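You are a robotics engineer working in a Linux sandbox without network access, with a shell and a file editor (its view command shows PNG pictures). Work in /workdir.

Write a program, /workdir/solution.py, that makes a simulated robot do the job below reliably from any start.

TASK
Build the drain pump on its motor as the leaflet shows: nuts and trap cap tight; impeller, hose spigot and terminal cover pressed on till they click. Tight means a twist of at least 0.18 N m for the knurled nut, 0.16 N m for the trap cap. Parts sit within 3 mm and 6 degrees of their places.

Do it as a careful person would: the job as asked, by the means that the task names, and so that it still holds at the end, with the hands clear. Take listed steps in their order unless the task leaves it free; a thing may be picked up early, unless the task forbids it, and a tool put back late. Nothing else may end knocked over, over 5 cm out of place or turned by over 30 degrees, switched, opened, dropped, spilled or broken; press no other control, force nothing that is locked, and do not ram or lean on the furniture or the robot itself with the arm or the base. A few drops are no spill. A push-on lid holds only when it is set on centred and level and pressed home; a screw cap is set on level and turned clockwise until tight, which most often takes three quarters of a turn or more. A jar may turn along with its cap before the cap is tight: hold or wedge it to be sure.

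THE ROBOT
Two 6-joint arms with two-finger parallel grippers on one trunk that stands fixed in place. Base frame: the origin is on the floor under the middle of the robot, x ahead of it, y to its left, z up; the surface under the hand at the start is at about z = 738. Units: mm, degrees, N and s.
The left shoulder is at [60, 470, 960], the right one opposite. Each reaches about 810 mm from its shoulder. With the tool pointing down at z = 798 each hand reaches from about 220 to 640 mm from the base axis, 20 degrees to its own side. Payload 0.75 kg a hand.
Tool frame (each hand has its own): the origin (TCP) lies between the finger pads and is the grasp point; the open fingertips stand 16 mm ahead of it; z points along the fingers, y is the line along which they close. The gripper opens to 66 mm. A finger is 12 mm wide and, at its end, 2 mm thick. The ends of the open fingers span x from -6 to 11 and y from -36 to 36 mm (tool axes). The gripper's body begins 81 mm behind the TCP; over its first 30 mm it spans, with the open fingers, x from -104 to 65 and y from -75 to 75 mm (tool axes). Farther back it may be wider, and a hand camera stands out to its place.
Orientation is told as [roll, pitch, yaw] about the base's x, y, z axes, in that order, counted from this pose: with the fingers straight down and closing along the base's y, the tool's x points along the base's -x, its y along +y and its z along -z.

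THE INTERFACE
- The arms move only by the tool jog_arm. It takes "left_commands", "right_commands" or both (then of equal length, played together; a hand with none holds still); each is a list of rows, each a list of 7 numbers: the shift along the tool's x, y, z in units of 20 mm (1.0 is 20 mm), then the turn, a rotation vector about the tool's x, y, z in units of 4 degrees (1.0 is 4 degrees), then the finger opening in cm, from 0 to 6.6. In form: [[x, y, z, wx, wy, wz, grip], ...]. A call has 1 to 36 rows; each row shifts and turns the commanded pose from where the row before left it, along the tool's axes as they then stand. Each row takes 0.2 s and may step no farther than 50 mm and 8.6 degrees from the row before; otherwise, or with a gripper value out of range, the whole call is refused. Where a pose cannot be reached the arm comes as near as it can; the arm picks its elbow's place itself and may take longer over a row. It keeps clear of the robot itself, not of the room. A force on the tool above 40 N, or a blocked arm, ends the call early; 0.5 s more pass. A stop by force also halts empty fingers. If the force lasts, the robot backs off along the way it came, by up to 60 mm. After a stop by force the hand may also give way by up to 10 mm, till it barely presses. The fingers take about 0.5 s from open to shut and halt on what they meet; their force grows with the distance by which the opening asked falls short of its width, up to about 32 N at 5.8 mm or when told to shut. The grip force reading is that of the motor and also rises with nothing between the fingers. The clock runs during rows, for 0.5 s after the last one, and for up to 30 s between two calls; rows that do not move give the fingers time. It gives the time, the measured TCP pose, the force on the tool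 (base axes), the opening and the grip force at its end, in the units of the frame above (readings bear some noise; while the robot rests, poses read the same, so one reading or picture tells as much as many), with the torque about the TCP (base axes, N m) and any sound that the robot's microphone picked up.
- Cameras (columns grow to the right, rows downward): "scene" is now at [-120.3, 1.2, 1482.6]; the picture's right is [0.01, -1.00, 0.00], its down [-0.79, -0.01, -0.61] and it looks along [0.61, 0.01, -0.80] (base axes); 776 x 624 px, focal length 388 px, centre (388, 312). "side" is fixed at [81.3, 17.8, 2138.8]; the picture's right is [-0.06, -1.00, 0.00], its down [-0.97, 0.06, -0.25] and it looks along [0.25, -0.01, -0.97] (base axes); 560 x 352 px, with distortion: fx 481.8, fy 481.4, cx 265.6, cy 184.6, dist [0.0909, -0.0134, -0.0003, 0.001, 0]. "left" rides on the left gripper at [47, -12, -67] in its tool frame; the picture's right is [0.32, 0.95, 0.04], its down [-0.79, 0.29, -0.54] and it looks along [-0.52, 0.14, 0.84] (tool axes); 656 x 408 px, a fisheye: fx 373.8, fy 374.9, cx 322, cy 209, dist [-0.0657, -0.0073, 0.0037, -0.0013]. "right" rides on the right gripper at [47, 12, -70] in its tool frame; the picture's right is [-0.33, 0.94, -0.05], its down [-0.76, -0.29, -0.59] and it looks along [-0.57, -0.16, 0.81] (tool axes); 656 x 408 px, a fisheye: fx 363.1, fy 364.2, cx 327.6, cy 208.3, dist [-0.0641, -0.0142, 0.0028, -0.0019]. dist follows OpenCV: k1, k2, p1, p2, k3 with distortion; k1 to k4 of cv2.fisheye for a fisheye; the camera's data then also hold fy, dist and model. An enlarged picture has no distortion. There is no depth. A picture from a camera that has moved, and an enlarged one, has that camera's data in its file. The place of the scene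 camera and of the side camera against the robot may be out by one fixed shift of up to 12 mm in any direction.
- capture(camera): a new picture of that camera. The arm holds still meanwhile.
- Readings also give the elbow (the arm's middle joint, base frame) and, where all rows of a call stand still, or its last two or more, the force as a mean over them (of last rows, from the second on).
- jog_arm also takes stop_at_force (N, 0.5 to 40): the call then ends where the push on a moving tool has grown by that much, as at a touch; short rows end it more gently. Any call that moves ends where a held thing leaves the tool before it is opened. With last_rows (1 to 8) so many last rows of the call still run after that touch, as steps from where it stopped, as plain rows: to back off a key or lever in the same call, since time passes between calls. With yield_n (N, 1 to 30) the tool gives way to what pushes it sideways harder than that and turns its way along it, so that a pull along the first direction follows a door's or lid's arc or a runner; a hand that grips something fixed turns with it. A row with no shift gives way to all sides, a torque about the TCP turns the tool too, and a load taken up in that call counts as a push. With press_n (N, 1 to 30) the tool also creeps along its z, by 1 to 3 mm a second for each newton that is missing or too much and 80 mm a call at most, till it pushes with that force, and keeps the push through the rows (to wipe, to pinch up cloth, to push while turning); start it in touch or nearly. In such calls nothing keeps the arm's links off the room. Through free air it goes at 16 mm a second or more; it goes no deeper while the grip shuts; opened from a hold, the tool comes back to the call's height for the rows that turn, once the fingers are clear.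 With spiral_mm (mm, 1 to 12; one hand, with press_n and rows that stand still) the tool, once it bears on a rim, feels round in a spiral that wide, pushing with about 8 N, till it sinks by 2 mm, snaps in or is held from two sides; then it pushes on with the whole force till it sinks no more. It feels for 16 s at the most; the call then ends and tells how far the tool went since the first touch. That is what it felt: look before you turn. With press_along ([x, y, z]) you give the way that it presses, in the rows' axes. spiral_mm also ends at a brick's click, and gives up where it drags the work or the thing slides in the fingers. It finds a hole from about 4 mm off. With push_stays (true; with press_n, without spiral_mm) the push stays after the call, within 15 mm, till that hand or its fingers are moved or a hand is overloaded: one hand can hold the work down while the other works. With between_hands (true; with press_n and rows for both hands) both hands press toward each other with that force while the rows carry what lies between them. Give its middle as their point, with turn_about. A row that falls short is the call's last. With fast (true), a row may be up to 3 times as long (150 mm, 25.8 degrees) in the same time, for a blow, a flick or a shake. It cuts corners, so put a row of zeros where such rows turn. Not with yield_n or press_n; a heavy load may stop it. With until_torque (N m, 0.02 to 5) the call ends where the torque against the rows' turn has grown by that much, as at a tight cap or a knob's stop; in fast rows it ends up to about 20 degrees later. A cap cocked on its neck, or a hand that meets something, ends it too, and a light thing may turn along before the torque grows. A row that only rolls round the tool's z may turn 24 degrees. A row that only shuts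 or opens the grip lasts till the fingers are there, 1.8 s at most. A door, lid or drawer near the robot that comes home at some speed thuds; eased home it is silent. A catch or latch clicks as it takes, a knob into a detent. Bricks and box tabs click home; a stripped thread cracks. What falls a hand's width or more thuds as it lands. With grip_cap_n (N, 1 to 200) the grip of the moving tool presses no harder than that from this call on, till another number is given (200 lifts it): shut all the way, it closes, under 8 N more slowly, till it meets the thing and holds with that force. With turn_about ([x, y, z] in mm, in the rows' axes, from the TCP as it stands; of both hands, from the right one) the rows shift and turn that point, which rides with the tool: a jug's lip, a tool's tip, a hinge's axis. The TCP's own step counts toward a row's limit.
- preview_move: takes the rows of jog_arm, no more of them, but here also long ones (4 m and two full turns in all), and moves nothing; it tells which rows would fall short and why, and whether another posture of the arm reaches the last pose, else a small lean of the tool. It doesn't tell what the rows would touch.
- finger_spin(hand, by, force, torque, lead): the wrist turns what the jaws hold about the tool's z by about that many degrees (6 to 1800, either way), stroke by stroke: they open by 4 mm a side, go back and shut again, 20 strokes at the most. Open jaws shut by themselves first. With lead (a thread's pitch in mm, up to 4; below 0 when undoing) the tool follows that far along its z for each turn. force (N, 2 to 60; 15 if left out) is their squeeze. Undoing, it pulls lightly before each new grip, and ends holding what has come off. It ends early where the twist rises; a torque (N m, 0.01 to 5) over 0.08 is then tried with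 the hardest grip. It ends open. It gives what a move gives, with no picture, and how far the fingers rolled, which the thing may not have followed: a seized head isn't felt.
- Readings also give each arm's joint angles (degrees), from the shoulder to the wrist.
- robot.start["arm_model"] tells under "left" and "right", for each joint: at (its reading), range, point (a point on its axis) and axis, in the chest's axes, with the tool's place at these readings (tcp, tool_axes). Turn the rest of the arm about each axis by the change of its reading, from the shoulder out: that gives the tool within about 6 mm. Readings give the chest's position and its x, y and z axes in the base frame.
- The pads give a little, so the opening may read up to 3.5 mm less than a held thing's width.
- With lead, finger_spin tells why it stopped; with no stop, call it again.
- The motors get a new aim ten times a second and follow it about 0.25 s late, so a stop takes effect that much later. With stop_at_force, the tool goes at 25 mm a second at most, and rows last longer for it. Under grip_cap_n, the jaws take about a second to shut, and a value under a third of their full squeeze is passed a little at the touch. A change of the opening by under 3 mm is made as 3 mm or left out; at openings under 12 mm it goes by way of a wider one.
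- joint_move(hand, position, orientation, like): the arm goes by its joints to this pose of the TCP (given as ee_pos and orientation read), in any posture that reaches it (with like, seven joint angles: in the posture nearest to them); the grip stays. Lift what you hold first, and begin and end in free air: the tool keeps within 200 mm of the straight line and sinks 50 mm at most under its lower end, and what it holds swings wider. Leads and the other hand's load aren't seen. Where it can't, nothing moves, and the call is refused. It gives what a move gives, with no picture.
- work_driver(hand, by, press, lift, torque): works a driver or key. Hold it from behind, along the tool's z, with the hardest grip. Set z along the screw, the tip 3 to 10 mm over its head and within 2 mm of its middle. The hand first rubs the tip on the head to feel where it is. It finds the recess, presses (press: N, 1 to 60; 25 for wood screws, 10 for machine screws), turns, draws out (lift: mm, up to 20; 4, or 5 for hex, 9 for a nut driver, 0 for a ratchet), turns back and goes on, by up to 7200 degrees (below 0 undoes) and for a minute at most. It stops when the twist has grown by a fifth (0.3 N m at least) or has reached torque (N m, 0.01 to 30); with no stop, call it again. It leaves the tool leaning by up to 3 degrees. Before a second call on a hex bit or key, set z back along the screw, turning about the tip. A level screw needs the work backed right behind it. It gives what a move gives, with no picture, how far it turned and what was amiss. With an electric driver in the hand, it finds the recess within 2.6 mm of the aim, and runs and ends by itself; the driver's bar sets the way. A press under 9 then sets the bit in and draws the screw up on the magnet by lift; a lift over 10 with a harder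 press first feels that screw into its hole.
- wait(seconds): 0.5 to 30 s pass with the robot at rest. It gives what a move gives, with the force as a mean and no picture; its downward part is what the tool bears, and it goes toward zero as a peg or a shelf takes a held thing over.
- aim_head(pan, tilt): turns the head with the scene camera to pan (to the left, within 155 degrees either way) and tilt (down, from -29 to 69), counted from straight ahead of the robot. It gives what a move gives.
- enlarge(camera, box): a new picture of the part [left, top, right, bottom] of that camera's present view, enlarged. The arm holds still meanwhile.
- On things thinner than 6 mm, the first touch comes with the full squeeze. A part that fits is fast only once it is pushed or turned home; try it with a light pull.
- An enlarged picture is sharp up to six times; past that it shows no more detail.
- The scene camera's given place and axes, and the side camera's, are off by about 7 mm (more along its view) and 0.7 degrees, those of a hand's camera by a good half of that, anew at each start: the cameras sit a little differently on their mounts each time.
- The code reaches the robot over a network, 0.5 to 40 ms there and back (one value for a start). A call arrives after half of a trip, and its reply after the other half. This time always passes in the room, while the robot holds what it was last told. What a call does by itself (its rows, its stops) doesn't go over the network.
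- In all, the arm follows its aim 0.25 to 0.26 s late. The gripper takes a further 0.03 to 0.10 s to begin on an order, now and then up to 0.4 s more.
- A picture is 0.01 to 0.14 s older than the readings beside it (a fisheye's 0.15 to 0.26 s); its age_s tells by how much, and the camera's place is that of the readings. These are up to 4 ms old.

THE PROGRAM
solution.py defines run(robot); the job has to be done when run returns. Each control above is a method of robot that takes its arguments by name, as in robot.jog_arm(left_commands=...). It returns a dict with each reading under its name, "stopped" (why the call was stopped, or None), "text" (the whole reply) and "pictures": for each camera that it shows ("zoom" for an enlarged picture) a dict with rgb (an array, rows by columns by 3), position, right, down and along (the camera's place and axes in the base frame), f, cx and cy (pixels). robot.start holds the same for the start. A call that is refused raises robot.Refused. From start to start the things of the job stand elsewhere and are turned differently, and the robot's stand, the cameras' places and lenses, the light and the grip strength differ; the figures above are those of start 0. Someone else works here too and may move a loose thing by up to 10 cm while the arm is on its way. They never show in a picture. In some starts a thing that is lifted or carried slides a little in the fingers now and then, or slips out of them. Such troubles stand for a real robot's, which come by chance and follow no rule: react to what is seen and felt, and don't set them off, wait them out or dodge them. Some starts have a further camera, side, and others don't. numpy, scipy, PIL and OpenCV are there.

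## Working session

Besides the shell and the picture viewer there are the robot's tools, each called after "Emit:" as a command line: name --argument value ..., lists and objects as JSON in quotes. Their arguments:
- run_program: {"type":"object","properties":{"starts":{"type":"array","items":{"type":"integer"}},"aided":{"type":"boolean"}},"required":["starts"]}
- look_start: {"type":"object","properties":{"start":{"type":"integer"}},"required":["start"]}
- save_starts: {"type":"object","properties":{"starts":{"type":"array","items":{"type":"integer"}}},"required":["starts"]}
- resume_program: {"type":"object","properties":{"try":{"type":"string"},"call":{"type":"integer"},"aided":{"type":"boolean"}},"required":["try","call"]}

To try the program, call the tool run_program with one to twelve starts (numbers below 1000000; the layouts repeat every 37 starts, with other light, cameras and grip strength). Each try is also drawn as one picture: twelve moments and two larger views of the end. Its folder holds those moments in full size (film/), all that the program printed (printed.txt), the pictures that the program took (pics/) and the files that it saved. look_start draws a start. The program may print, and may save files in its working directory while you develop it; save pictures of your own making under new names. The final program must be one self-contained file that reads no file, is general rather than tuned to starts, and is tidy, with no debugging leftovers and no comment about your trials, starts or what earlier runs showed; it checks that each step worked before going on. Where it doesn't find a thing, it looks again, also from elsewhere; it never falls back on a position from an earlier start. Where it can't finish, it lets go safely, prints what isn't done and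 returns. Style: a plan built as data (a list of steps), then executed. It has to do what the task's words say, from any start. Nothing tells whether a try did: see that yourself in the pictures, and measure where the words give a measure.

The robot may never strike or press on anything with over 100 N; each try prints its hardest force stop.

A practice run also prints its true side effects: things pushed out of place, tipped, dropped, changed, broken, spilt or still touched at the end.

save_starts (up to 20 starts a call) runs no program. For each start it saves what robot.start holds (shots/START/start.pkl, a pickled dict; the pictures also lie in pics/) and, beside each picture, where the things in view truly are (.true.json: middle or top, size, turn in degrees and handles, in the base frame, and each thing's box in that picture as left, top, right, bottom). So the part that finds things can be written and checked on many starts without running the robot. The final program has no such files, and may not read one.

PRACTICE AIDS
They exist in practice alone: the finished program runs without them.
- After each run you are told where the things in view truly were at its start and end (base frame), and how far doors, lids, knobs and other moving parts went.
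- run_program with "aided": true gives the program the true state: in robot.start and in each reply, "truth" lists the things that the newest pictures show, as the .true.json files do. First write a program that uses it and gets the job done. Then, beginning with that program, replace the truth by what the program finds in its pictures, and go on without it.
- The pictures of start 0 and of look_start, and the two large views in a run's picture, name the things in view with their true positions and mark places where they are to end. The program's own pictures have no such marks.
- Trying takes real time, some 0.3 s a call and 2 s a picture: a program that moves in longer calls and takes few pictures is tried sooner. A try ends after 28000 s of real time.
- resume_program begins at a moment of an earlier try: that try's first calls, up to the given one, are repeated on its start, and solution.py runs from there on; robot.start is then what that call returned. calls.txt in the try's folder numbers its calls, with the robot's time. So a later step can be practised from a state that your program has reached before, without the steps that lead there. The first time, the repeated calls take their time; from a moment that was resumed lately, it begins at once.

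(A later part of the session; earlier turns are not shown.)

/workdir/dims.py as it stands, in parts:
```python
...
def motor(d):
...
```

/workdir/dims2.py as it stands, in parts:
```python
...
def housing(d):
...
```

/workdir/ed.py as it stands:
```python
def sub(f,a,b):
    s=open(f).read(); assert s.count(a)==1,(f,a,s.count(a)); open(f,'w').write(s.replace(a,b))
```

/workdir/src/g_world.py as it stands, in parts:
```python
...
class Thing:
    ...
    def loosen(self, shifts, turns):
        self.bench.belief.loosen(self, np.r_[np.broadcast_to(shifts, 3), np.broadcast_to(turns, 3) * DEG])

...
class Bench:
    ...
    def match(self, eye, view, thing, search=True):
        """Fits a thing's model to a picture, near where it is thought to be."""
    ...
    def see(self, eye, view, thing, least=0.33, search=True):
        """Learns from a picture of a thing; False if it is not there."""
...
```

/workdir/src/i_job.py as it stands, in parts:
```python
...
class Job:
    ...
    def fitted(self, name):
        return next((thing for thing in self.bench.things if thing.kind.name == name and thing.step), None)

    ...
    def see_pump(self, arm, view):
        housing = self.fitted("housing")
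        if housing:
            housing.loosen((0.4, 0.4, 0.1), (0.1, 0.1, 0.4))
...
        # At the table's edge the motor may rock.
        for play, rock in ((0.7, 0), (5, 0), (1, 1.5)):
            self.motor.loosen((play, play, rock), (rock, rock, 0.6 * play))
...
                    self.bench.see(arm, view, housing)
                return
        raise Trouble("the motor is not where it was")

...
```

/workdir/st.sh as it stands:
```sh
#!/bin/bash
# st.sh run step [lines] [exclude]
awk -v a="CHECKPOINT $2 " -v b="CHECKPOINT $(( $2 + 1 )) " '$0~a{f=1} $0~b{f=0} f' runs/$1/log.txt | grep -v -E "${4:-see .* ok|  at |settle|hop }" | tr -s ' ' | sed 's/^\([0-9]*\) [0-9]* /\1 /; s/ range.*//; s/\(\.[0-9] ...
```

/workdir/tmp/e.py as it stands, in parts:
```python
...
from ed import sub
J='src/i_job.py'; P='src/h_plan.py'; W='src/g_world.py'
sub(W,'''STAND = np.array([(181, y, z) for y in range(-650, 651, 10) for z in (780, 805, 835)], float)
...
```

```bash
cd /workdir; python - <<'E'
from ed import sub
sub('src/i_job.py','''        housing = self.fitted("housing")
        # At the table's edge the motor may rock.
        for play, rock in ((0.7, 0), (5, 0), (1, 1.5)):
            self.motor.loosen((play, play, rock), (rock, rock, 0.6 * play))
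            if self.bench.see(arm, view, self.motor):
                if housing:
                    housing.loosen((0.4, 0.4, 0.1), (0.1, 0.1, 0.4))
                    self.bench.see(arm, view, housing)
                return
''','''        housing = self.fitted("housing")
        if housing:
            housing.loosen((0.4, 0.4, 0.1), (0.1, 0.1, 0.4))
        # The housing hardly shows how it is turned, so it stands in for the motor only where it hides it.
        hidden = housing and self.bench.match(arm, view, self.motor, False).count < 70
        # At the table's edge the motor may rock.
        for play, rock in ((0.7, 0), (5, 0), (1, 1.5)):
            self.motor.loosen((play, play, rock), (rock, rock, 0.6 * play))
            if self.bench.see(arm, view, housing if hidden else self.motor):
                if housing and not hidden:
                    self.bench.see(arm, view, housing)
                return
''')
E
grep -l -E "DISPL|ASIDE" exp*.py; cat $(ls -t $(grep -l -E "DISPL|ASIDE" exp*.py) | head -1); grep -h "CHECKPOINT 3" runs/075_start8[2356]/log.txt; ./st.sh 075_start83 3 200 'see |stops so far' | sed -n 18,44p
```

```text
exp14.py
exp16.py
def experiment(robot):
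    k=int(os.getcwd().split('start')[-1])
    job=restore(robot,'/workdir/runs/068_start%d/cp/%d.pkl'%(k,3 if k==47 else 4))
    step=PLAN[3]; rnd=np.random.default_rng(k)
    if k==47: job.attempt(job.fit,step)
    for i in range(4):
        thing=job.fitted('gasket ring'); thing.step=None
        holds=job.seat_holds(step,RING_GRIP); hold=min(holds,key=holds.get); arm=hold.arm
        job.straddle(thing,hold,lambda: job.seat(step)); arm.grip(58*job.bench.scale-6)
        off=toward((rnd.uniform(-25,25)+(-90,90,-90,-90)[i])*DEG)*rnd.uniform(5,9); log('DISPLACE',off)
        with contextlib.suppress(Trouble):
            arm.lift(5,2.0); arm.move(shifted(arm.pose(),job.motor.pose()[:3,:3]@off),2.0)
        job.let_go(step,arm,thing); job.park(arm)
        job.attempt(job.fit,step)
    job.stand_down()
197 304 CHECKPOINT 3 call 197
258 397 CHECKPOINT 3 call 258
272 413 CHECKPOINT 3 call 272
236 347 CHECKPOINT 3 call 236
297 down [-0.1 0.1 0.5]
298 width 2.0 3.7 3.3
302 held [ 1.5 21.5 20.5 ] [ -2.8 9.0 -56.5]
302 hangs [-2. -3.2 4.0]
306 held [ 4.7 22.8 20.7] [ -5.1 9.7 -56.2]
306 hangs [ 1.2 -1.9 4.3]
307 settle 1 [-0.2 -0.0 -1.5] [ 0.0 -0.0 -0.2 -0.2 0.3 0.4]
309 held [ 5.4 23.4 21.2] [ -6.1 9.8 -56.1]
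311 settle 1 [ 0.1 0.4 -0.4] [ 0.0 -0.1 0.0 -0.0 0.2 0.1]
312 lowered [ 0.6 -0.9 4.8] -0.56
318 seated True [-3.5 2.1 3.9] 5.75
322 seated True [-4.1 2.5 3.0] 6.49
322 TRUTH gasket ring [-4.4 2.8 2.6] tilt None yaw None motor [378.0, -111.0] -106.0
322 mend gasket ring [-4.1 2.5 3.0] 90
322 take gasket ring right 0 90 (7.3, 58, 3.0, 0, 0, 0)
327 settle 1 [ 0.0 0.0 -0.7] [ 0.0 -0.0 0.0 -0.0 0.0 0.0]
328 at [ 0.3 -0.5 0.0]
328 settle 0 [-0.5 -0.4 -0.0] [ 0.0 -0.0 0.0 -0.0 0.0 0.0]
330 down [ 0.5 -0.7 0.7]
332 ! jog_arm {'stopped': 'stopped in row 2 (right hand): the held thing left the tool; the commanded pose is now the measured one
338 seated True [-1.0 4.3 2.0] 2.62
344 seated True [-1.0 4.3 2.3] 3.51
344 TRUTH gasket ring [-1.3 4.8 2.6] tilt None yaw None motor [379.0, -110.0] -105.0
344 mend gasket ring [-1.0 4.3 2.3] 90
344 take gasket ring right 0 90 (7.3, 58, 3.0, 0, 0, 0)
349 settle 1 [-0.0 -0.3 -0.5] [ 0.0 -0.0 0.0 -0.0 -0.0 0.0]
350 at [-0.2 -0.1 -0.3]
```

```bash
cd /workdir && ls && wc -l src/*.py
```

```text
blk.py
blk2.py
build.py
d2.py
dev.py
devtail.py
dims.py
dims2.py
dry.py
ed.py
exp.py
exp10.py
exp11.py
exp12.py
exp13.py
exp14.py
exp15.py
exp16.py
exp2.py
exp20.py
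exp21.py
exp3.py
exp4.py
exp5.py
exp6.py
exp7.py
exp8.py
exp9.py
g2.sh
gi.sh
gl.sh
gs.sh
lay.py
lg.sh
m_.py
mont.py
off.py
pic.sh
pics
rng.py
rp.py
runs
s1.py
s2.py
s3.py
s4.py
s5.py
shots
solution.py
src
st.sh
start0
t1.py
t10.py
t11.py
t12.py
t13.py
t2.py
t3.py
t4.py
t5.py
t6.py
t7.py
t8.py
t9.py
tmp
tr.sh
vp.sh
    94 src/a_geom.py
   240 src/b_vision.py
   108 src/c_parts.py
    39 src/d_kin.py
    71 src/e_est.py
   220 src/f_arm.py
   130 src/g_world.py
   246 src/g_xfind.py
   201 src/h_plan.py
   735 src/i_job.py
  2084 total
```

```bash
cd /workdir && sed -n 1,420p src/i_job.py
```

```text
# ---------------------------------------------------------------- the job

# Heights are those of the part's foot in the motor's frame. The part is lined up at `hover`, meets its
# mate at `entry`, is lowered by hand to `lowered` and is then brought to its seat by the finish.
# leans: the angles to the part's axis at which the hand may hold it; yaws: the turns about it, where
# not all will do (a finger has to pass between the impeller's blades).
Step = namedtuple("Step", "part mate site hover entry lowered seat leans finish torque pitch yaws", defaults=(None, 0, 0, None))
PLAN = [
    Step("magnet rotor", "motor", AXIS, 70, 54, 19, 17, (0, 15, 28), None),
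    Step("shaft seal", "magnet rotor", AXIS, 92, 72, 56, 50.3, (0, 15), None),
    Step("impeller", "magnet rotor", AXIS, 97, 81, 72.5, 71, (0,), "click"),
    Step("gasket ring", "motor", AXIS, 106, 68, 57.5, 54, (0,), None, yaws=(0, 90, 180, 270)),
    Step("housing", "motor", AXIS, 97, 79, 54.3, 54.3, (0, 15, 28, 40, 50), None),
    *[Step("knurled nut", "motor", stud, 133, 115, 108.3, 102.3, (0,), "screw", 0.18, 1.0) for stud in STUDS],
    Step("check valve", "housing", OUTLET, 124, 108, 93.5, 92.3, (0, 15, 28), None),
    Step("hose spigot", "housing", OUTLET, 128, 108, 94, 92.3, (0,), "click"),
    Step("coin strainer", "housing", AXIS, 146, 130, 103.3, 102.3, (0, 15, 28), None),
    Step("trap cap", "housing", AXIS, 150, 130, 124.3, 118.3, (0,), "screw", 0.16, 4.0),
    Step("terminal cover", "motor", TERMINALS, 76, 52, 47, 45.7, (0, 12, 20, -12, -20), "click"),
]
STROKE, TRIES, RING_GRIP = 160, 7, Grip(7.3, 58)


class Job:
    def __init__(self, robot):
        self.robot, self.belief = robot, Belief()
        self.bench = Bench(self.belief)
        self.arms = [Arm(robot, self.belief, side) for side in ("left", "right")]
        self.head, self.planner, self.motor = Head(robot, self.belief), Planner(self.bench, self.arms), self.bench.motor
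        self.parked, self.ruled_out = set(), []

    # ---- moving about

    def load(self, arm):
        return next((thing for thing in self.bench.things if thing.parent is arm), None)

    def nearer(self, place):
        return min(self.arms, key=lambda arm: norm((place - arm.shoulder)[:2]))

    def park(self, arm):
        if arm not in self.parked:
            arm.follow(self.planner.way(arm, arm.parking, self.load(arm)))
            self.parked.add(arm)

    def travel(self, arm, target):
        for other in self.arms:
            if other is not arm or arm.adrift:
                self.park(other)
        if arm in self.parked:
            # A stop of either arm leaves the commanded pose unknown.
            arm.home()
            self.parked.remove(arm)
        arm.trim *= 0.4
        arm.follow(self.planner.way(arm, target, self.load(arm)))

    def look_at(self, arm, thing, margin=14):
        model = thing.kind.model
        size = math.hypot(model.radius, model.height / 2) + margin
        return arm.look(thing.middle(), np.clip(math.atan(size / norm(thing.middle() - arm.camera()[:3, 3])) / DEG, 17, 33))

    def calibrate(self, arm):
        """Learns the arm's errors from pictures of its fingers and of the motor."""
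        for yaw, back, height, lean in ((0, 110, 210, 10), (-65, 90, 200, 10), (-140, 40, 210, 20), (0, 160, 190, 28), (65, 90, 230, 15), (140, 40, 210, 20)):
            place = self.motor.pose()[:3, 3]
            out = heading(place - arm.shoulder)
            axes = rot(-toward(out + 90 * DEG) * lean * DEG) @ rot(Z * (out + yaw * DEG)) @ FINGERS_DOWN
            self.travel(arm, arm.raised(pose(place - back * toward(out), axes), place[2] + height))
            if back == 110:
                self.see_fingers(arm)
            self.bench.see(arm, self.look_at(arm, self.motor), self.motor)

    def see_fingers(self, arm):
        view, fingers = arm.look(apply(arm.pose(), PINCH), 33), finger_edges(arm.width)
        view.free[:] = 1
        fit = view.find(fingers, inv(arm.mount()), spread_about(arm.mount(), 4, 0.3))
        log("fingers", fit.support, untwist(arm.mount() @ fit.pose))  # dev
        if fit.support > 0.6:
            self.belief.update(lambda: inv(arm.mount()), arm.keys[2:], fit, 150)

    # ---- looking for things

    def survey(self):
        for arm in self.arms:
            self.park(arm)
        chart = take_stock(self.bench, self.head, self.head.look(), self.ruled_out)
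        self.bench.clutter, self.bench.ground = chart.clutter(), chart.ground()

    def look_down(self, place, height=210):
        """Takes stock with the nearer hand's camera from above this place."""
        arm, place = self.nearer(place), np.r_[place[:2], self.bench.top]
        self.travel(arm, arm.raised(pose(place, rot(Z * heading(place - arm.shoulder)) @ FINGERS_DOWN), place[2] + height))
        arm.grip(arm.WIDE)
        before = {thing: thing.pose()[:3, 3] for thing in self.bench.things}
        take_stock(self.bench, arm, arm.look(place, 33))
        self.ruled_out += [(thing.kind, foot) for thing, foot in before.items() if thing not in self.bench.things]

    def search(self, kinds):
        """Looks over the table with the hand cameras for as long as a thing of these kinds is missing."""
        for place in [(300, 150), (300, -150), (540, -150), (540, 150), (500, 430), (290, 430), (290, -430), (500, -430)]:
            if any(map(self.bench.missing, kinds)):
                self.look_down(np.array([*place, 0]))

    def confirm(self, kind):
        """Checks from near by on a thing that is hard to tell from the table."""
        for _ in range(3):
            found = [thing for thing in self.bench.things if thing.kind is kind]
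            for thing in found:
                self.look_down(thing.middle())
            if all(thing in self.bench.things for thing in found):
                return
            self.survey()
            self.search([kind])

    # ---- taking and setting down

    def straddle(self, thing, hold, where):
        """Looks at a thing from just above and lowers the open fingers for a hold on the pose `where()`."""
        arm, kind, grasp = hold.arm, thing.kind, self.planner.grasp(hold)
        width = self.planner.width(kind, hold)
        log("take", kind.name, arm.side, hold.lean, hold.yaw, hold.grip[:])  # dev
        above = Z * max(28.0, thing.cloud()[:, 2].max() + 14 - apply(where() @ grasp, 16 * Z)[2])
        self.travel(arm, arm.raised(shifted(where() @ grasp, above + 8 * Z), 0))
        arm.grip(width + 30)
        view = self.look_at(arm, thing)
        for play, rock in ((1.5, 0), (4, 0), (1, 1.5)):
            thing.loosen((play, play, rock), (rock, rock, 1.5 * play))
            if self.bench.see(arm, view, thing):
                break
        else:
            raise Trouble(f"the {kind.name} is not where it was")
        if kind.model is COVER and thing.loose:
            self.check_face(arm, view, thing)
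        target = where() @ grasp
        near = apply(inv(target), self.bench.obstacles(thing))
        gaps = (12,) if kind.model is GASKET else (18, 12)
        arm.opening = next((min(width + gap, arm.WIDE) for gap in gaps if hand_room(near, width + gap) > 4), min(width + 8, arm.WIDE))
        arm.settle(shifted(target, above - 8 * Z), 1.0)
        if norm((arm.pose() - target)[:3, 3] - above + 8 * Z) > 8:
            raise Trouble(f"the hand does not get to the {kind.name}")
        arm.move(target, 6.0)
        log("  at", untwist(inv(target) @ arm.pose())[:3])  # dev
        arm.settle(target, 0.7 if kind.model is GASKET else 2.0)
        if kind.model is GASKET and tilt(thing.pose()) < 18:
            # The ring's wall rolls away under fingertips that are not right down on the ground.
            arm.press(3)
            arm.relax()
            log("  down", untwist(inv(target) @ arm.pose())[:3])  # dev

    def check_face(self, arm, view, thing):
        """Tells from near by on which of its four long faces the cover lies."""
        axes = thing.pose()[:3, :3]
        self.bench.see_among(arm, view, thing, [self.planner.resting(thing, thing.middle()[:2], axes @ rot(X * roll * DEG)) for roll in YAWS[::6]])
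        if thing.pose()[:3, 2] @ axes[:, 2] < 0.7:
            raise Trouble(f"the {thing.kind.name} lies on another face")

    def take(self, thing, hold, offset=np.eye(4)):
        arm, kind, width = hold.arm, thing.kind, self.planner.width(thing.kind, hold)
        arm.clicked = False
        self.straddle(thing, hold, lambda: thing.pose() @ offset)
        arm.grip(width - hold.grip.dent * self.bench.scale if hold.grip.dent else 0, kind.squeeze)
        for _ in range(4):
            log("  width", arm.width, width, arm.reply[arm.side + "_finger_force"])  # dev
            if not hold.grip.dent or arm.width < width - 1.1:
                break
            arm.grip(width + 6, kind.squeeze)
            arm.grip(width - hold.grip.dent * self.bench.scale, kind.squeeze)
        if abs(arm.width + hold.grip.dent + 1 - width) > 5:
            raise Trouble(f"the fingers did not close on the {kind.name}")

    def pick(self, thing, hold, play=1.0):
        """Takes a part and lifts it; False if it had to be put down again."""
        arm, from_table = hold.arm, thing.loose
        self.planner.tried.append(thing.pose() @ self.planner.grasp(hold))
        self.take(thing, hold)
        if from_table:
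            thing.origin = arm.pose(), thing.pose()
        held = inv(arm.pose()) @ thing.pose()
        held[1, 3] -= apply(held @ self.planner.grasp(hold), PINCH)[1]
        if hold.grip.dent:
            held = held @ upright((0, 0, 0), hold.yaw * DEG)
        thing.put(arm, arm.pose() @ held, (1.2, 0.5, 1.2), (1.5, 3, 1.5) if hold.lean >= 0 else (1, 0.5, 1.5))
        if hold.grip.aside:
            thing.loosen((3, 1.5, 4), 8)
        elif hold.grip.cant or thing.kind.model is COVER and hold.yaw % 90:
            thing.loosen(2, 6)
        arm.holding = arm.width
        if thing.kind.model is GASKET and from_table and not self.try_hold(arm, thing, play):
            return False
        arm.lift(25, 4.0)
        return True

    def hangs_well(self, arm, thing, play=1.0):
        """Whether the ring has neither swivelled nor ridden up in the fingers, and droops but little."""
        tool, where = thing.origin
        moved = (inv(arm.pose()) @ thing.pose() - inv(tool) @ where)[:3, 3]
        log("  hangs", moved)  # dev
        return (np.abs(moved - 4.5 * Z) < play * np.array([3.0, 3.5, 3.5])).all()

    def try_hold(self, arm, thing, play):
        """Shakes the ring just over the table, and puts it down again unless it hangs well."""
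        tool, where = thing.origin
        with contextlib.suppress(Trouble):
            arm.lift(18, 4.0)
            arm.shake(9)
            self.check_load(arm)
            # A wall that is pinched flat clings to the finger afterwards.
            if self.hangs_well(arm, thing, play) and arm.holding > 1.3:
                return True
        arm.move(shifted(tool, 7 * Z), 4.0)
        arm.grip(arm.width + 12)
        self.bench.rest(thing, where, 5, 4)
        arm.lift(15, 4.0)
        arm.shake()
        return False

    def check_load(self, arm, view=None):
        """Measures how the part sits in the fingers."""
        thing = self.load(arm)
        view = view or self.look_at(arm, thing, 8)
        # Seen along its axis, a part does not show how it has swivelled.
        aslant = norm(np.cross(unit(thing.middle() - arm.camera()[:3, 3]), thing.pose()[:3, 2])) > 0.37
        for play in (1, 4):
            thing.loosen(play * np.array([0.8, 0.2, 0.8]), play * np.array([0.5, 2, 0.5]) * (aslant or play > 1 or thing.kind.model is GASKET))
            if self.bench.see(arm, view, thing):
                log("  held", (inv(arm.pose()) @ thing.pose())[:3, 3], (inv(arm.pose()) @ thing.pose())[:3, 2] / DEG)  # dev
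                return
        raise Trouble(f"the {thing.kind.name} is not in the hand as it was")

    def tool_for(self, arm, goal, near):
        """The tool pose, close to `near`, that brings the held part to the goal."""
        thing = self.load(arm)
        held = inv(arm.pose()) @ thing.pose()
        if thing.kind.model is GASKET:
            # However it hangs, the ring swings level about the fingertips when it is let go.
            level = turned(near @ held, turn_between((near @ held)[:3, 2], goal[:3, 2]), apply(near, 16 * Z))
            return shifted(near, (goal - level)[:3, 3])
        r = (inv(goal) @ near @ held)[:3, :3]
        spin = math.atan2(r[1, 0] - r[0, 1], r[0, 0] + r[1, 1])
        if thing.kind.period:
            spin -= wrap(spin, thing.kind.period * DEG)
        tool = goal @ upright((0, 0, 0), spin) @ inv(held)
        q = arm.joints_for(shifted(tool, 15 * Z))
        if q is None or hand_room(apply(inv(forward(q, arm.shoulder)), STAND + 15 * Z), arm.WIDE) < 7:
            return shifted(near, (goal - near @ held)[:3, 3])
        return tool

    def hop(self, thing, remaining, keep_out=None):
        """Moves a part to a better place on the table."""
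        for _ in range(TRIES):
            pick, goal, place = self.planner.first_hop(thing, remaining, keep_out)
            log("hop", thing.kind.name, thing.middle(), goal[:3, 3], goal[:3, 2], place[1:])  # dev
            if self.pick(thing, pick, 1.7):
                break
        else:
            raise Trouble(f"the {thing.kind.name} does not hang well")
        arm, near = pick.arm, goal @ self.planner.grasp(place)
        goal = goal @ upright((0, 0, 0), (place.yaw - pick.yaw) * DEG)
        self.travel(arm, arm.raised(shifted(near, 66 * Z), 0))
        if Chart(self.bench, arm.look(goal[:3, 3], 33), arm.camera()).taken(thing.cloud(goal)):
            self.planner.tried.append(near)
            raise Trouble(f"something lies where the {thing.kind.name} was to go")
        arm.move(shifted(near, 22 * Z))
        self.check_load(arm)
        target = self.tool_for(arm, goal, near)
        arm.settle(shifted(target, 7 * Z), 1.5)
        arm.move(shifted(target, (2 if thing.kind.model is GASKET else -1.5) * Z), 2.5)
        where = thing.pose()
        where = turned(where, turn_between(where[:3, 2], goal[:3, 2]), thing.middle())
        arm.relax()
        arm.grip(arm.width + 16)
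        self.bench.rest(thing, shifted(where, Z * (goal[2, 3] - where[2, 3])), 2.5, 4)
        arm.lift(thing.cloud()[:, 2].max() - arm.pose()[2, 3] + 30)
        if thing.kind.model is GASKET:
            arm.shake()

    # ---- arranging the bench

    def draw(self, pull):
        """Pulls the motor by its post straight toward the shoulder, the only way in which the arm is stiff."""
        arm, goal = pull.hold.arm, pull.stage
        self.take(self.motor, pull.hold, pull.post)
        foot, start = (self.motor.pose() @ pull.post)[:3, 3], apply(arm.pose(), PINCH)
        way = unit((arm.shoulder - foot) * (1, 1, 0))
        try:
            arm.move(shifted(arm.pose(), way * norm((goal @ pull.post)[:3, 3] - foot)), 5.0, 4 * way)
        except Trouble as trouble:
            print(f"The pull ended early: {trouble}.")
        log("  pulled", apply(arm.pose(), PINCH) - start, (goal @ pull.post)[:3, 3] - foot, arm.reply[arm.side + "_wrist_force"], arm.width, heading(goal[:, 0]) / DEG, heading(self.motor.pose()[:, 0]) / DEG)  # dev
        arm.relax()
        arm.grip(arm.width + 16)
        self.bench.rest(self.motor, shifted(goal, (foot + apply(arm.pose(), PINCH) - start - (goal @ pull.post)[:3, 3]) * (1, 1, 0)), 7, 6)
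        arm.lift(75)
        self.survey()
        log("  motor", self.motor.pose()[:3, 3], heading(self.motor.pose()[:, 0]) / DEG)  # dev

    def bring_near(self, steps):
        """Draws the motor within reach for these steps, after moving aside the parts that lie in its way."""
        sites = [step.site for step in steps]
        for _ in range(12):
            if self.planner.shortfall(self.motor.pose(), sites) <= 0:
                return
            pull = self.planner.pull(sites)
            if pull.in_the_way:
                self.set_aside(min(pull.in_the_way, key=lambda thing: norm(thing.middle() - pull.hold.arm.shoulder)), pull.goal, pull.swept)
            else:
                self.draw(pull)
        raise Trouble("the motor does not come within reach")

    def set_aside(self, thing, motor_pose, swept=()):
        """Moves a part well clear of where the pump is built, if possible within the nearer hand's upright reach."""
        shoulder = self.nearer(motor_pose[:3, 3]).shoulder
        ring = [motor_pose[:3, 3] + radius * toward(angle) for radius in (90, 135) for angle in np.arange(0, 6.3, 0.15)]
        self.hop(thing, lambda where: 12 * (norm((where[:3, 3] - shoulder)[:2]) > UPRIGHT_REACH), np.array([*ring, *swept]))

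    def make_room(self, steps):
        """Moves the parts that the growing pump would shield from the hands."""
        pump, shielded = [], []
        for step in steps:
            kind = KINDS[step.part]
            for thing in self.bench.things:
                if thing.kind is kind and thing.loose and pump and norm(thing.middle() - self.motor.middle()) < 230:
                    holds = self.planner.holds(kind, thing.pose(), kind.waist, CARRY_LEANS, np.vstack([self.bench.obstacles(thing), *pump]))
                    if min(holds.values(), default=math.inf) > 7:
                        shielded.append(thing)
            if step.seat + kind.model.height > MOTOR.height:
                pump.append(apply(self.seat(step), kind.model.cloud * self.bench.scale))
        for thing in dict.fromkeys(shielded):
            self.set_aside(thing, self.motor.pose())

    # ---- fetching a part for its seat

    def seat_holds(self, step, grip=None):
        kind = KINDS[step.part]
        seat = self.seat(step)
        obstacles = self.bench.obstacles(*[thing for thing in self.bench.things if not thing.step and thing is not self.motor])
        obstacles = obstacles[(np.hypot(*(obstacles - seat[:3, 3])[:, :2].T) > 34) & (obstacles[:, 2] > seat[2, 3] + kind.pinch.height)]
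        holds = self.planner.holds(kind, seat, grip or kind.pinch, step.leans, obstacles, step.yaws)
        # Where the hand leans back, the part hides its seat from the camera.
        return {hold: effort + 3 * (hold.lean < 0) for hold, effort in holds.items()}

    def fitted(self, name):
        return next((thing for thing in self.bench.things if thing.kind.name == name and thing.step), None)

    def seat(self, step, height=None):
        """The pose of the part's foot on its way in, in line with its mate."""
        scale, site, mate = self.bench.scale, np.array([*step.site, 0.0]), self.fitted(step.mate)
        if mate:
            site = apply(inv(self.motor.pose()) @ mate.pose(), scale * (site + Z * (step.entry - mate.step.seat))) / scale
        return self.motor.pose() @ pose(scale * np.r_[site[:2], step.seat if height is None else height])

    def fetch(self, step):
        """Takes a part for this step in a hold that suits its seat. Gives that hold."""
        kind, goals = KINDS[step.part], self.seat_holds(step)
        if not goals:
            raise Trouble(f"the seat of the {kind.name} is out of reach")

        def ways(thing, where):
            picks = self.planner.holds(kind, where, kind.pinch._replace(cant=0), {hold.lean for hold in goals}, self.bench.obstacles(thing))
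            return self.planner.matches({hold: effort for hold, effort in picks.items() if effort < 9}, goals, kind.period)

        for _ in range(9):
            loose = [thing for thing in self.bench.things if thing.kind is kind and thing.parent is self.bench]
            if not loose:
                raise Trouble(f"no {kind.name} in sight")
            direct = [(*way, thing) for thing in loose for way in ways(thing, thing.pose())]
            if direct:
                _, pick, place, thing = min(direct, key=lambda way: way[0])
                if self.pick(thing, pick):
                    return place
            else:
                thing = min(loose, key=lambda thing: min(norm(thing.middle() - hold.arm.shoulder) for hold in goals))
                self.hop(thing, lambda where: min([math.inf] + [way[0] for way in ways(thing, where)]))
        raise Trouble(f"the {kind.name} could not be taken")

    # ---- fitting

    def see_pump(self, arm, view):
        housing = self.fitted("housing")
        if housing:
            housing.loosen((0.4, 0.4, 0.1), (0.1, 0.1, 0.4))
        # The housing hardly shows how it is turned, so it stands in for the motor only where it hides it.
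        hidden = housing and self.bench.match(arm, view, self.motor, False).count < 70
        # At the table's edge the motor may rock.
        for play, rock in ((0.7, 0), (5, 0), (1, 1.5)):
            self.motor.loosen((play, play, rock), (rock, rock, 0.6 * play))
            if self.bench.see(arm, view, housing if hidden else self.motor):
                if housing and not hidden:
                    self.bench.see(arm, view, housing)
                return
        raise Trouble("the motor is not where it was")

    def gap(self, step, thing):
        """Where a part's foot is against its seat."""
        return apply(inv(self.seat(step)), thing.pose()[:3, 3])

    def line_up(self, step, hold, height, within, aside):
        """Looks at the held part and at the pump, and brings the part in line at this height."""
        arm = hold.arm
        view = arm.look(self.seat(step, step.entry)[:3, 3], 33)
        self.check_load(arm, view)
        if self.load(arm).kind.model is GASKET and height == step.hover and not self.hangs_well(arm, self.load(arm), 1.25):
            raise Trouble(f"the {step.part} has slipped in the fingers")
        self.see_pump(arm, view)
        target = self.tool_for(arm, self.seat(step, height) @ pose(aside), self.seat(step) @ self.planner.grasp(hold))
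        if arm.pose()[2, 3] > target[2, 3] + 10:
            arm.move(target, 5.0)
        arm.settle(target, within, (inv(arm.pose()) @ self.load(arm).pose())[:3, 3])

    def lower(self, step, arm, aside):
        """Lowers the held part with a light push; False if it catches on its mate."""
        thing = self.load(arm)
        target = self.tool_for(arm, self.seat(step, step.lowered) @ pose(aside), arm.pose())
        if thing.kind.model is GASKET:
            # The ring stays down in any case: on the way back up it could catch under the impeller.
            with contextlib.suppress(Trouble):
                arm.move(target, 2.0)
            log("  lowered", self.gap(step, thing), (arm.pose() - target)[2, 3])  # dev
            return True
```

```bash
cd /workdir && sed -n 420,740p src/i_job.py
```

```text
            return True
        arm.move(target, 2.0)
        for push in (3, 6, 0):
            short = (apply(arm.pose(), PINCH) - apply(target, PINCH))[2] / self.bench.scale
            log("  lowered", self.gap(step, thing), short)  # dev
            if short < 1.5 or not push:
                return arm.clicked or short < 0.5 * min(step.entry - step.lowered, 10) + 0.55 * step.pitch
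            arm.press(push)

    def insert(self, step, hold):
        """Brings the held part onto its mate. After a miss it aims a little to the other side."""
        arm, aside = hold.arm, np.zeros(3)
        self.travel(arm, arm.raised(self.seat(step, step.hover + 6) @ self.planner.grasp(hold), 0))
        self.line_up(step, hold, step.hover, 1.2, aside)
        for _ in range(9):
            self.line_up(step, hold, step.entry + 4, 0.6, aside)
            if self.lower(step, arm, aside):
                return
            aside = np.clip(aside - (0.5, 0.5, 0) * self.gap(step, self.load(arm)), -1.5, 1.5)
            # The part may still slip in and click, and would then lift the pump with it.
            arm.relax()
            if not arm.clicked:
                arm.move(self.tool_for(arm, self.seat(step, step.entry + 8), arm.pose()), 3.0)
            if arm.clicked:
                return
        raise Trouble(f"the {step.part} does not go in")

    def click(self, step, hold, thing):
        """Presses harder and harder until the part is heard to snap, unless the hand sinks past the seat."""
        arm = hold.arm
        lowest = arm.pose()[2, 3] - self.gap(step, thing)[2] - 5
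        with contextlib.suppress(Trouble):
            for push in range(4, 31, 2):
                if not arm.clicked and arm.pose()[2, 3] > lowest:
                    arm.press(push)
                    log("  push", push, apply(inv(self.seat(step)) @ arm.pose(), PINCH), arm.reply[arm.side + "_wrist_force"], arm.pose()[2, 3] - lowest)  # dev
        if arm.clicked:
            return self.note_click(thing)
        if arm.pose()[2, 3] > lowest:
            self.leave(step, thing)
        raise Trouble(f"the {step.part} does not click")

    def note_click(self, thing):
        """Notes that a part which is made to click is now fast on the pump."""
        for step in PLAN:
            if (step.part, step.finish) == (thing.kind.name, "click"):
                self.leave(step, thing)
                thing.step = step

    def screw(self, step, hold, thing):
        """Runs the part down stroke by stroke, then turns it in small steps until the wrist feels it tight."""
        thing.put(self.motor, self.seat(step) @ pose(Z * self.gap(step, thing)[2]), (0.6, 0.6, 1.5), (1.5, 1.5, 0.1))
        arm, idle = hold.arm, []
        for stroke in range(12):
            if stroke or arm.aim[5] > 100 * DEG or tilt(arm.pose()) < 174:
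                self.regrip(step, arm, thing)
            arm.press(2)
            free = min(360 * (self.gap(step, thing)[2] - 1.3) / step.pitch, STROKE - arm.aim[5] / DEG)
            if free > 20 and thing.kind.model is NUT:
                arm.roll(free)
                idle.append(arm.torque())
            firm = []
            while arm.aim[5] < (STROKE - 4) * DEG and len(firm) < 14:
                arm.roll(min(3.5 if firm else 14, STROKE - arm.aim[5] / DEG))
                twist_now = arm.torque() - np.median(idle + [0.04, 0.04])
                firm = firm + [twist_now] if twist_now > 0.055 else []
                idle += [] if firm else [arm.torque()]
                if firm: log("  twist", arm.q[5] / DEG, twist_now, apply(inv(self.seat(step)) @ arm.pose(), PINCH))  # dev
                if len(firm) > 1 and np.mean(firm[-2:]) > step.torque + 0.075:
                    return
        raise Trouble(f"the {step.part} does not get tight")

    def regrip(self, step, arm, thing):
        """Opens the fingers, winds the wrist back and takes the part again, in line with its thread."""
        arm.relax()
        arm.grip(arm.width + 8)
        thing.loosen((0.2, 0.2, 1.5 * step.pitch), (0.5, 0.5, 0))
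        for within in (2.5, 1.4):
            view = self.look_at(arm, thing, 45)
            self.see_pump(arm, view)
            if not self.bench.see(arm, view, thing):
                raise Trouble(f"the {step.part} is not on its thread")
            tool = turned(arm.pose(), turn_between(arm.pose()[:3, 2], -Z), apply(arm.pose(), PINCH))
            miss = apply(self.seat(step), Z * (self.gap(step, thing)[2] + thing.kind.pinch.height)) - apply(tool, PINCH)
            log("  regrip", self.gap(step, thing), thing.pose()[:2, 2] / DEG, miss)  # dev
            if norm(miss * (1, 1, 0.55)) > within:
                arm.move(shifted(tool, miss + 3 * Z))
                arm.settle(shifted(tool, miss), 1.0)
            if within > 2:
                arm.roll(-STROKE - arm.aim[5] / DEG)
        arm.grip(0)
        if abs(arm.width + 1 - thing.kind.pinch.width * self.bench.scale) > 3:
            raise Trouble(f"the fingers did not close on the {step.part}")

    def leave(self, step, thing):
        """Notes that the part now rides on the motor, about on its seat."""
        play = 2.5 if thing.kind.pinch.dent else 1.0
        thing.put(self.motor, self.seat(step) @ upright((0, 0, 0), self.spin(thing)), (play, play, 3), 2)

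    def spin(self, thing):
        return heading((inv(self.motor.pose()) @ thing.pose())[:3, 0])

    def let_go(self, step, arm, thing):
        self.leave(step, thing)
        if thing.kind.model is GASKET and arm.width < 6:
            # The hand gives way outward, or the finger inside the ring would rub on the impeller and lift it.
            out = toward(heading((arm.pose() - thing.pose())[:, 3]))
            arm.grip(arm.width + 5.5)
            arm.opening = 12.5
            arm.move(shifted(arm.pose(), 2.5 * out + 4 * Z), 1.2)
            arm.move(arm.raised(shifted(arm.pose(), 10 * out + 32 * Z), 0), 4.0)
        else:
            arm.relax()
            arm.grip(arm.width + 13)
            arm.lift(self.bench.scale * (thing.kind.model.height - thing.kind.pinch.height) + 32, 5.0)

    def inspect(self, step, arm, thing):
        """Looks at the part from two sides; True if it sits on its seat."""
        seen, intact, fresh = [], [], arm in self.parked
        for yaw in (-40, 50):
            if fresh or seen:
                out = heading(thing.middle() - arm.shoulder) + yaw * DEG * (1 if fresh else np.sign(-arm.q[5]))
                self.travel(arm, arm.raised(pose(thing.middle() - 55 * toward(out), rot(Z * out) @ FINGERS_DOWN), self.crest() + 32))
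            arm.grip(arm.WIDE)
            view = self.look_at(arm, thing, 45)
            self.see_pump(arm, view)
            intact.append(thing.kind.model is not GASKET or self.stays(arm, view, self.fitted("impeller")))
            seen.append(self.bench.see(arm, view, thing, 0.5 if thing.kind.model is GASKET else 0.33)
                        or self.bench.see_among(arm, view, thing, self.mishaps(step, thing)))
            log("  seated", seen[-1], self.gap(step, thing), tilt(thing.pose()))  # dev
        if not any(intact):
            raise Trouble("the rotor has come out")
        if not any(seen):
            self.lose(thing)
        gap = self.gap(step, thing)
        return norm(gap[:2]) < (1.9 if thing.kind.model is GASKET else 4) and abs(gap[2]) < 2.5 and tilt(thing.pose()) < 5.5

    def stays(self, arm, view, thing):
        """Whether a fitted part that is free to turn still shows on its seat."""
        seat = self.seat(thing.step)
        return (self.bench.see_among(arm, view, thing, [seat @ upright((0, 0, 0), yaw * DEG) for yaw in range(0, thing.kind.period, 15)])
                and norm(self.gap(thing.step, thing)) < 5)

    def mishaps(self, step, thing):
        """The poses in which a part may have come to rest: on its seat, stuck above it, or propped up at one side."""
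        seat, radius = self.seat(step) @ upright((0, 0, 0), self.spin(thing)), thing.kind.model.radius * self.bench.scale
        stuck = [shifted(seat, Z * height) for height in np.arange(0, step.hover - step.seat - 15, 7)]
        return stuck + [turned(seat, toward((yaw - 90) * DEG) * tip * DEG, seat[:3, 3] - radius * toward(yaw * DEG)) for tip in (15, 30) for yaw in YAWS[::3]]

    def lose(self, thing):
        """Looks on the table for a part that does not show on the pump."""
        self.bench.things.remove(thing)
        self.bench.fallen.append(thing.kind)
        self.survey()
        self.search([thing.kind])
        if self.bench.missing(thing.kind):
            self.bench.things.append(thing)
        raise Trouble(f"the {thing.kind.name} does not show on its seat")

    def crest(self):
        return max(thing.cloud()[:, 2].max() for thing in self.bench.things if self.motor in (thing, thing.parent))

    def mend(self, step, thing):
        """Has another go at a part that is on its mate but not home. Gives the hold."""
        kind = thing.kind
        holds = self.seat_holds(step, RING_GRIP if kind.model is GASKET else None)
        hold = min(holds, key=holds.get)
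        arm, own = hold.arm, hold._replace(yaw=hold.yaw - (self.spin(thing) - wrap(self.spin(thing), (kind.period or 1) * DEG)) / DEG)
        log("mend", step.part, self.gap(step, thing), hold.yaw)  # dev
        if kind.model is GASKET:
            with contextlib.suppress(Slip):
                self.slide_ring(step, hold, thing)
        elif kind.model is SEAL:
            self.straddle(thing, own._replace(grip=Grip(kind.model.height + 9, 2)), thing.pose)
            arm.press(3)
            # A seal that is propped on the rim of its bore is rubbed toward its low side.
            arm.move(shifted(arm.pose(), 2.5 * toward(heading(thing.pose()[:, 2]))), 1.0, -4 * Z)
            arm.press(6)
        elif step.finish:
            self.take(thing, own)
            getattr(self, step.finish)(step, hold, thing)
        else:
            self.pick(thing, own)
            self.insert(step, hold)
        return hold

    def slide_ring(self, step, hold, thing):
        """Takes a ring that is perched on its collar from outside, and slides it until it drops on."""
        def gap():
            return (thing.pose() - self.seat(step))[:3, 3] * (1, 1, 0)

        arm = hold.arm
        self.straddle(thing, hold, lambda: shifted(self.seat(step), gap()))
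        # Across the line of closing it has to be lifted, or its dented sides would jam on the collar.
        across = min(abs(gap() @ arm.pose()[:3, 0]) / 6, 1)
        arm.grip(self.planner.width(thing.kind, hold) - 5 - 3 * across, thing.kind.squeeze)
        arm.lift(4 * across, 1.5)
        goal = target = shifted(self.seat(step) @ self.planner.grasp(hold), (1.5 + 2.5 * across) * Z - 0.6 * unit(gap()))
        for _ in range(3):
            arm.move(target, 1.5)
            target = shifted(target, 0.6 * (apply(goal, PINCH) - apply(arm.pose(), PINCH)))
            log("  slid", apply(inv(self.seat(step)) @ arm.pose(), PINCH) - apply(inv(self.seat(step)) @ goal, PINCH))  # dev

    def fit(self, step):
        """Carries out one step, going on with a part that an earlier attempt left on its mate."""
        if any(thing.step == step for thing in self.bench.things):
            return
        if not self.seat_holds(step):
            self.bring_near(PLAN[PLAN.index(step):])
        thing = next((thing for thing in self.bench.things if thing.parent is self.motor and not thing.step), None)
        if thing:
            self.inspect(step, self.nearer(thing.middle()), thing)
        for _ in range(3):
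            if thing and tilt(thing.pose()) > 18:
                self.set_aside(thing, self.motor.pose())
                thing = None
            if thing:
                hold = self.mend(step, thing)
            else:
                self.search([KINDS[step.part]])
                hold = self.fetch(step)
                thing = self.load(hold.arm)
                self.insert(step, hold)
                if step.finish:
                    getattr(self, step.finish)(step, hold, thing)
            self.let_go(step, hold.arm, thing)
            good = self.inspect(step, hold.arm, thing) or step.finish == "click"
            truth_report(self, step)  # dev
            if good:
                thing.step = step
                return
        raise Trouble(f"the {step.part} is not on its seat")

    # ---- getting going, and going on after trouble

    def prepare(self):
        for arm in self.arms:
            arm.home()
            self.parked.add(arm)
        self.survey()
        for arm in self.arms:
            self.calibrate(arm)
        self.search(KINDS.values())
        self.confirm(KINDS["rotor block"])

    def arrange(self):
        self.bring_near(PLAN)
        self.make_room(PLAN)

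    def stand_down(self):
        """Puts back what is still held, and parks both hands. Gives the places where they were."""
        places = []
        for arm in [arm for arm in self.arms if arm not in self.parked]:
            places.append(arm.pose()[:3, 3])
            arm.relax()
            if arm.clicked and self.load(arm):
                self.note_click(self.load(arm))
            thing = self.load(arm)
            if thing and arm.width > arm.holding - 3.5:
                tool, where = thing.origin
                arm.lift(50, 5.0)
                self.travel(arm, shifted(tool, 20 * Z))
                # Rubber cannot be felt in the fingers, so they keep above a ring that may have stayed behind.
                arm.move(shifted(tool, 10 * Z * (thing.kind.model in RUBBER)), 2.5)
                arm.relax()
                self.bench.rest(thing, where, 3, 4)
            elif thing:
                self.bench.things.remove(thing)
            if thing:
                self.bench.fallen.append(thing.kind)
            if arm.opening < arm.width + 3:
                arm.grip(arm.width + 12)
            arm.lift(50, 6.0)
            if 0 < arm.holding < 5:
                arm.shake()
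            self.park(arm)
        return places

    def attempt(self, action, *arguments):
        """Does something; after trouble it parks, looks where everything is, and tries again."""
        self.planner.tried.clear()
        self.ruled_out.clear()
        for failures in range(TRIES):
            try:
                if failures and action != self.stand_down:
                    places = self.stand_down()
                    self.survey()
                    for place in places:
                        self.look_down(place, 170)
                return action(*arguments)
            except (Trouble, self.robot.Refused, ValueError) as trouble:
                print(f"Trouble: {trouble}.")
                log("TROUBLE", trouble if isinstance(trouble, Trouble) else traceback.format_exc(limit=-3)); truth_moves(self)  # dev
        raise Trouble("too many attempts have failed")

    def work(self, plan):
        """Executes the plan. Gives the steps that are not done."""
        left = list(plan)
        try:
            self.attempt(self.prepare)
            checkpoint(self, "p")  # dev
            self.attempt(self.arrange)
            while left:
                checkpoint(self, len(plan) - len(left))  # dev
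                self.attempt(self.fit, left[0])
                left.pop(0)
        except Trouble as trouble:
            print(f"Giving up: {trouble}.")
        with contextlib.suppress(Trouble):
            self.attempt(self.stand_down)
        return left


def run(robot):
    left = Job(robot).work(PLAN)
    print("Not fitted: " + ", ".join(step.part for step in left) if left else "The pump is built.")
```

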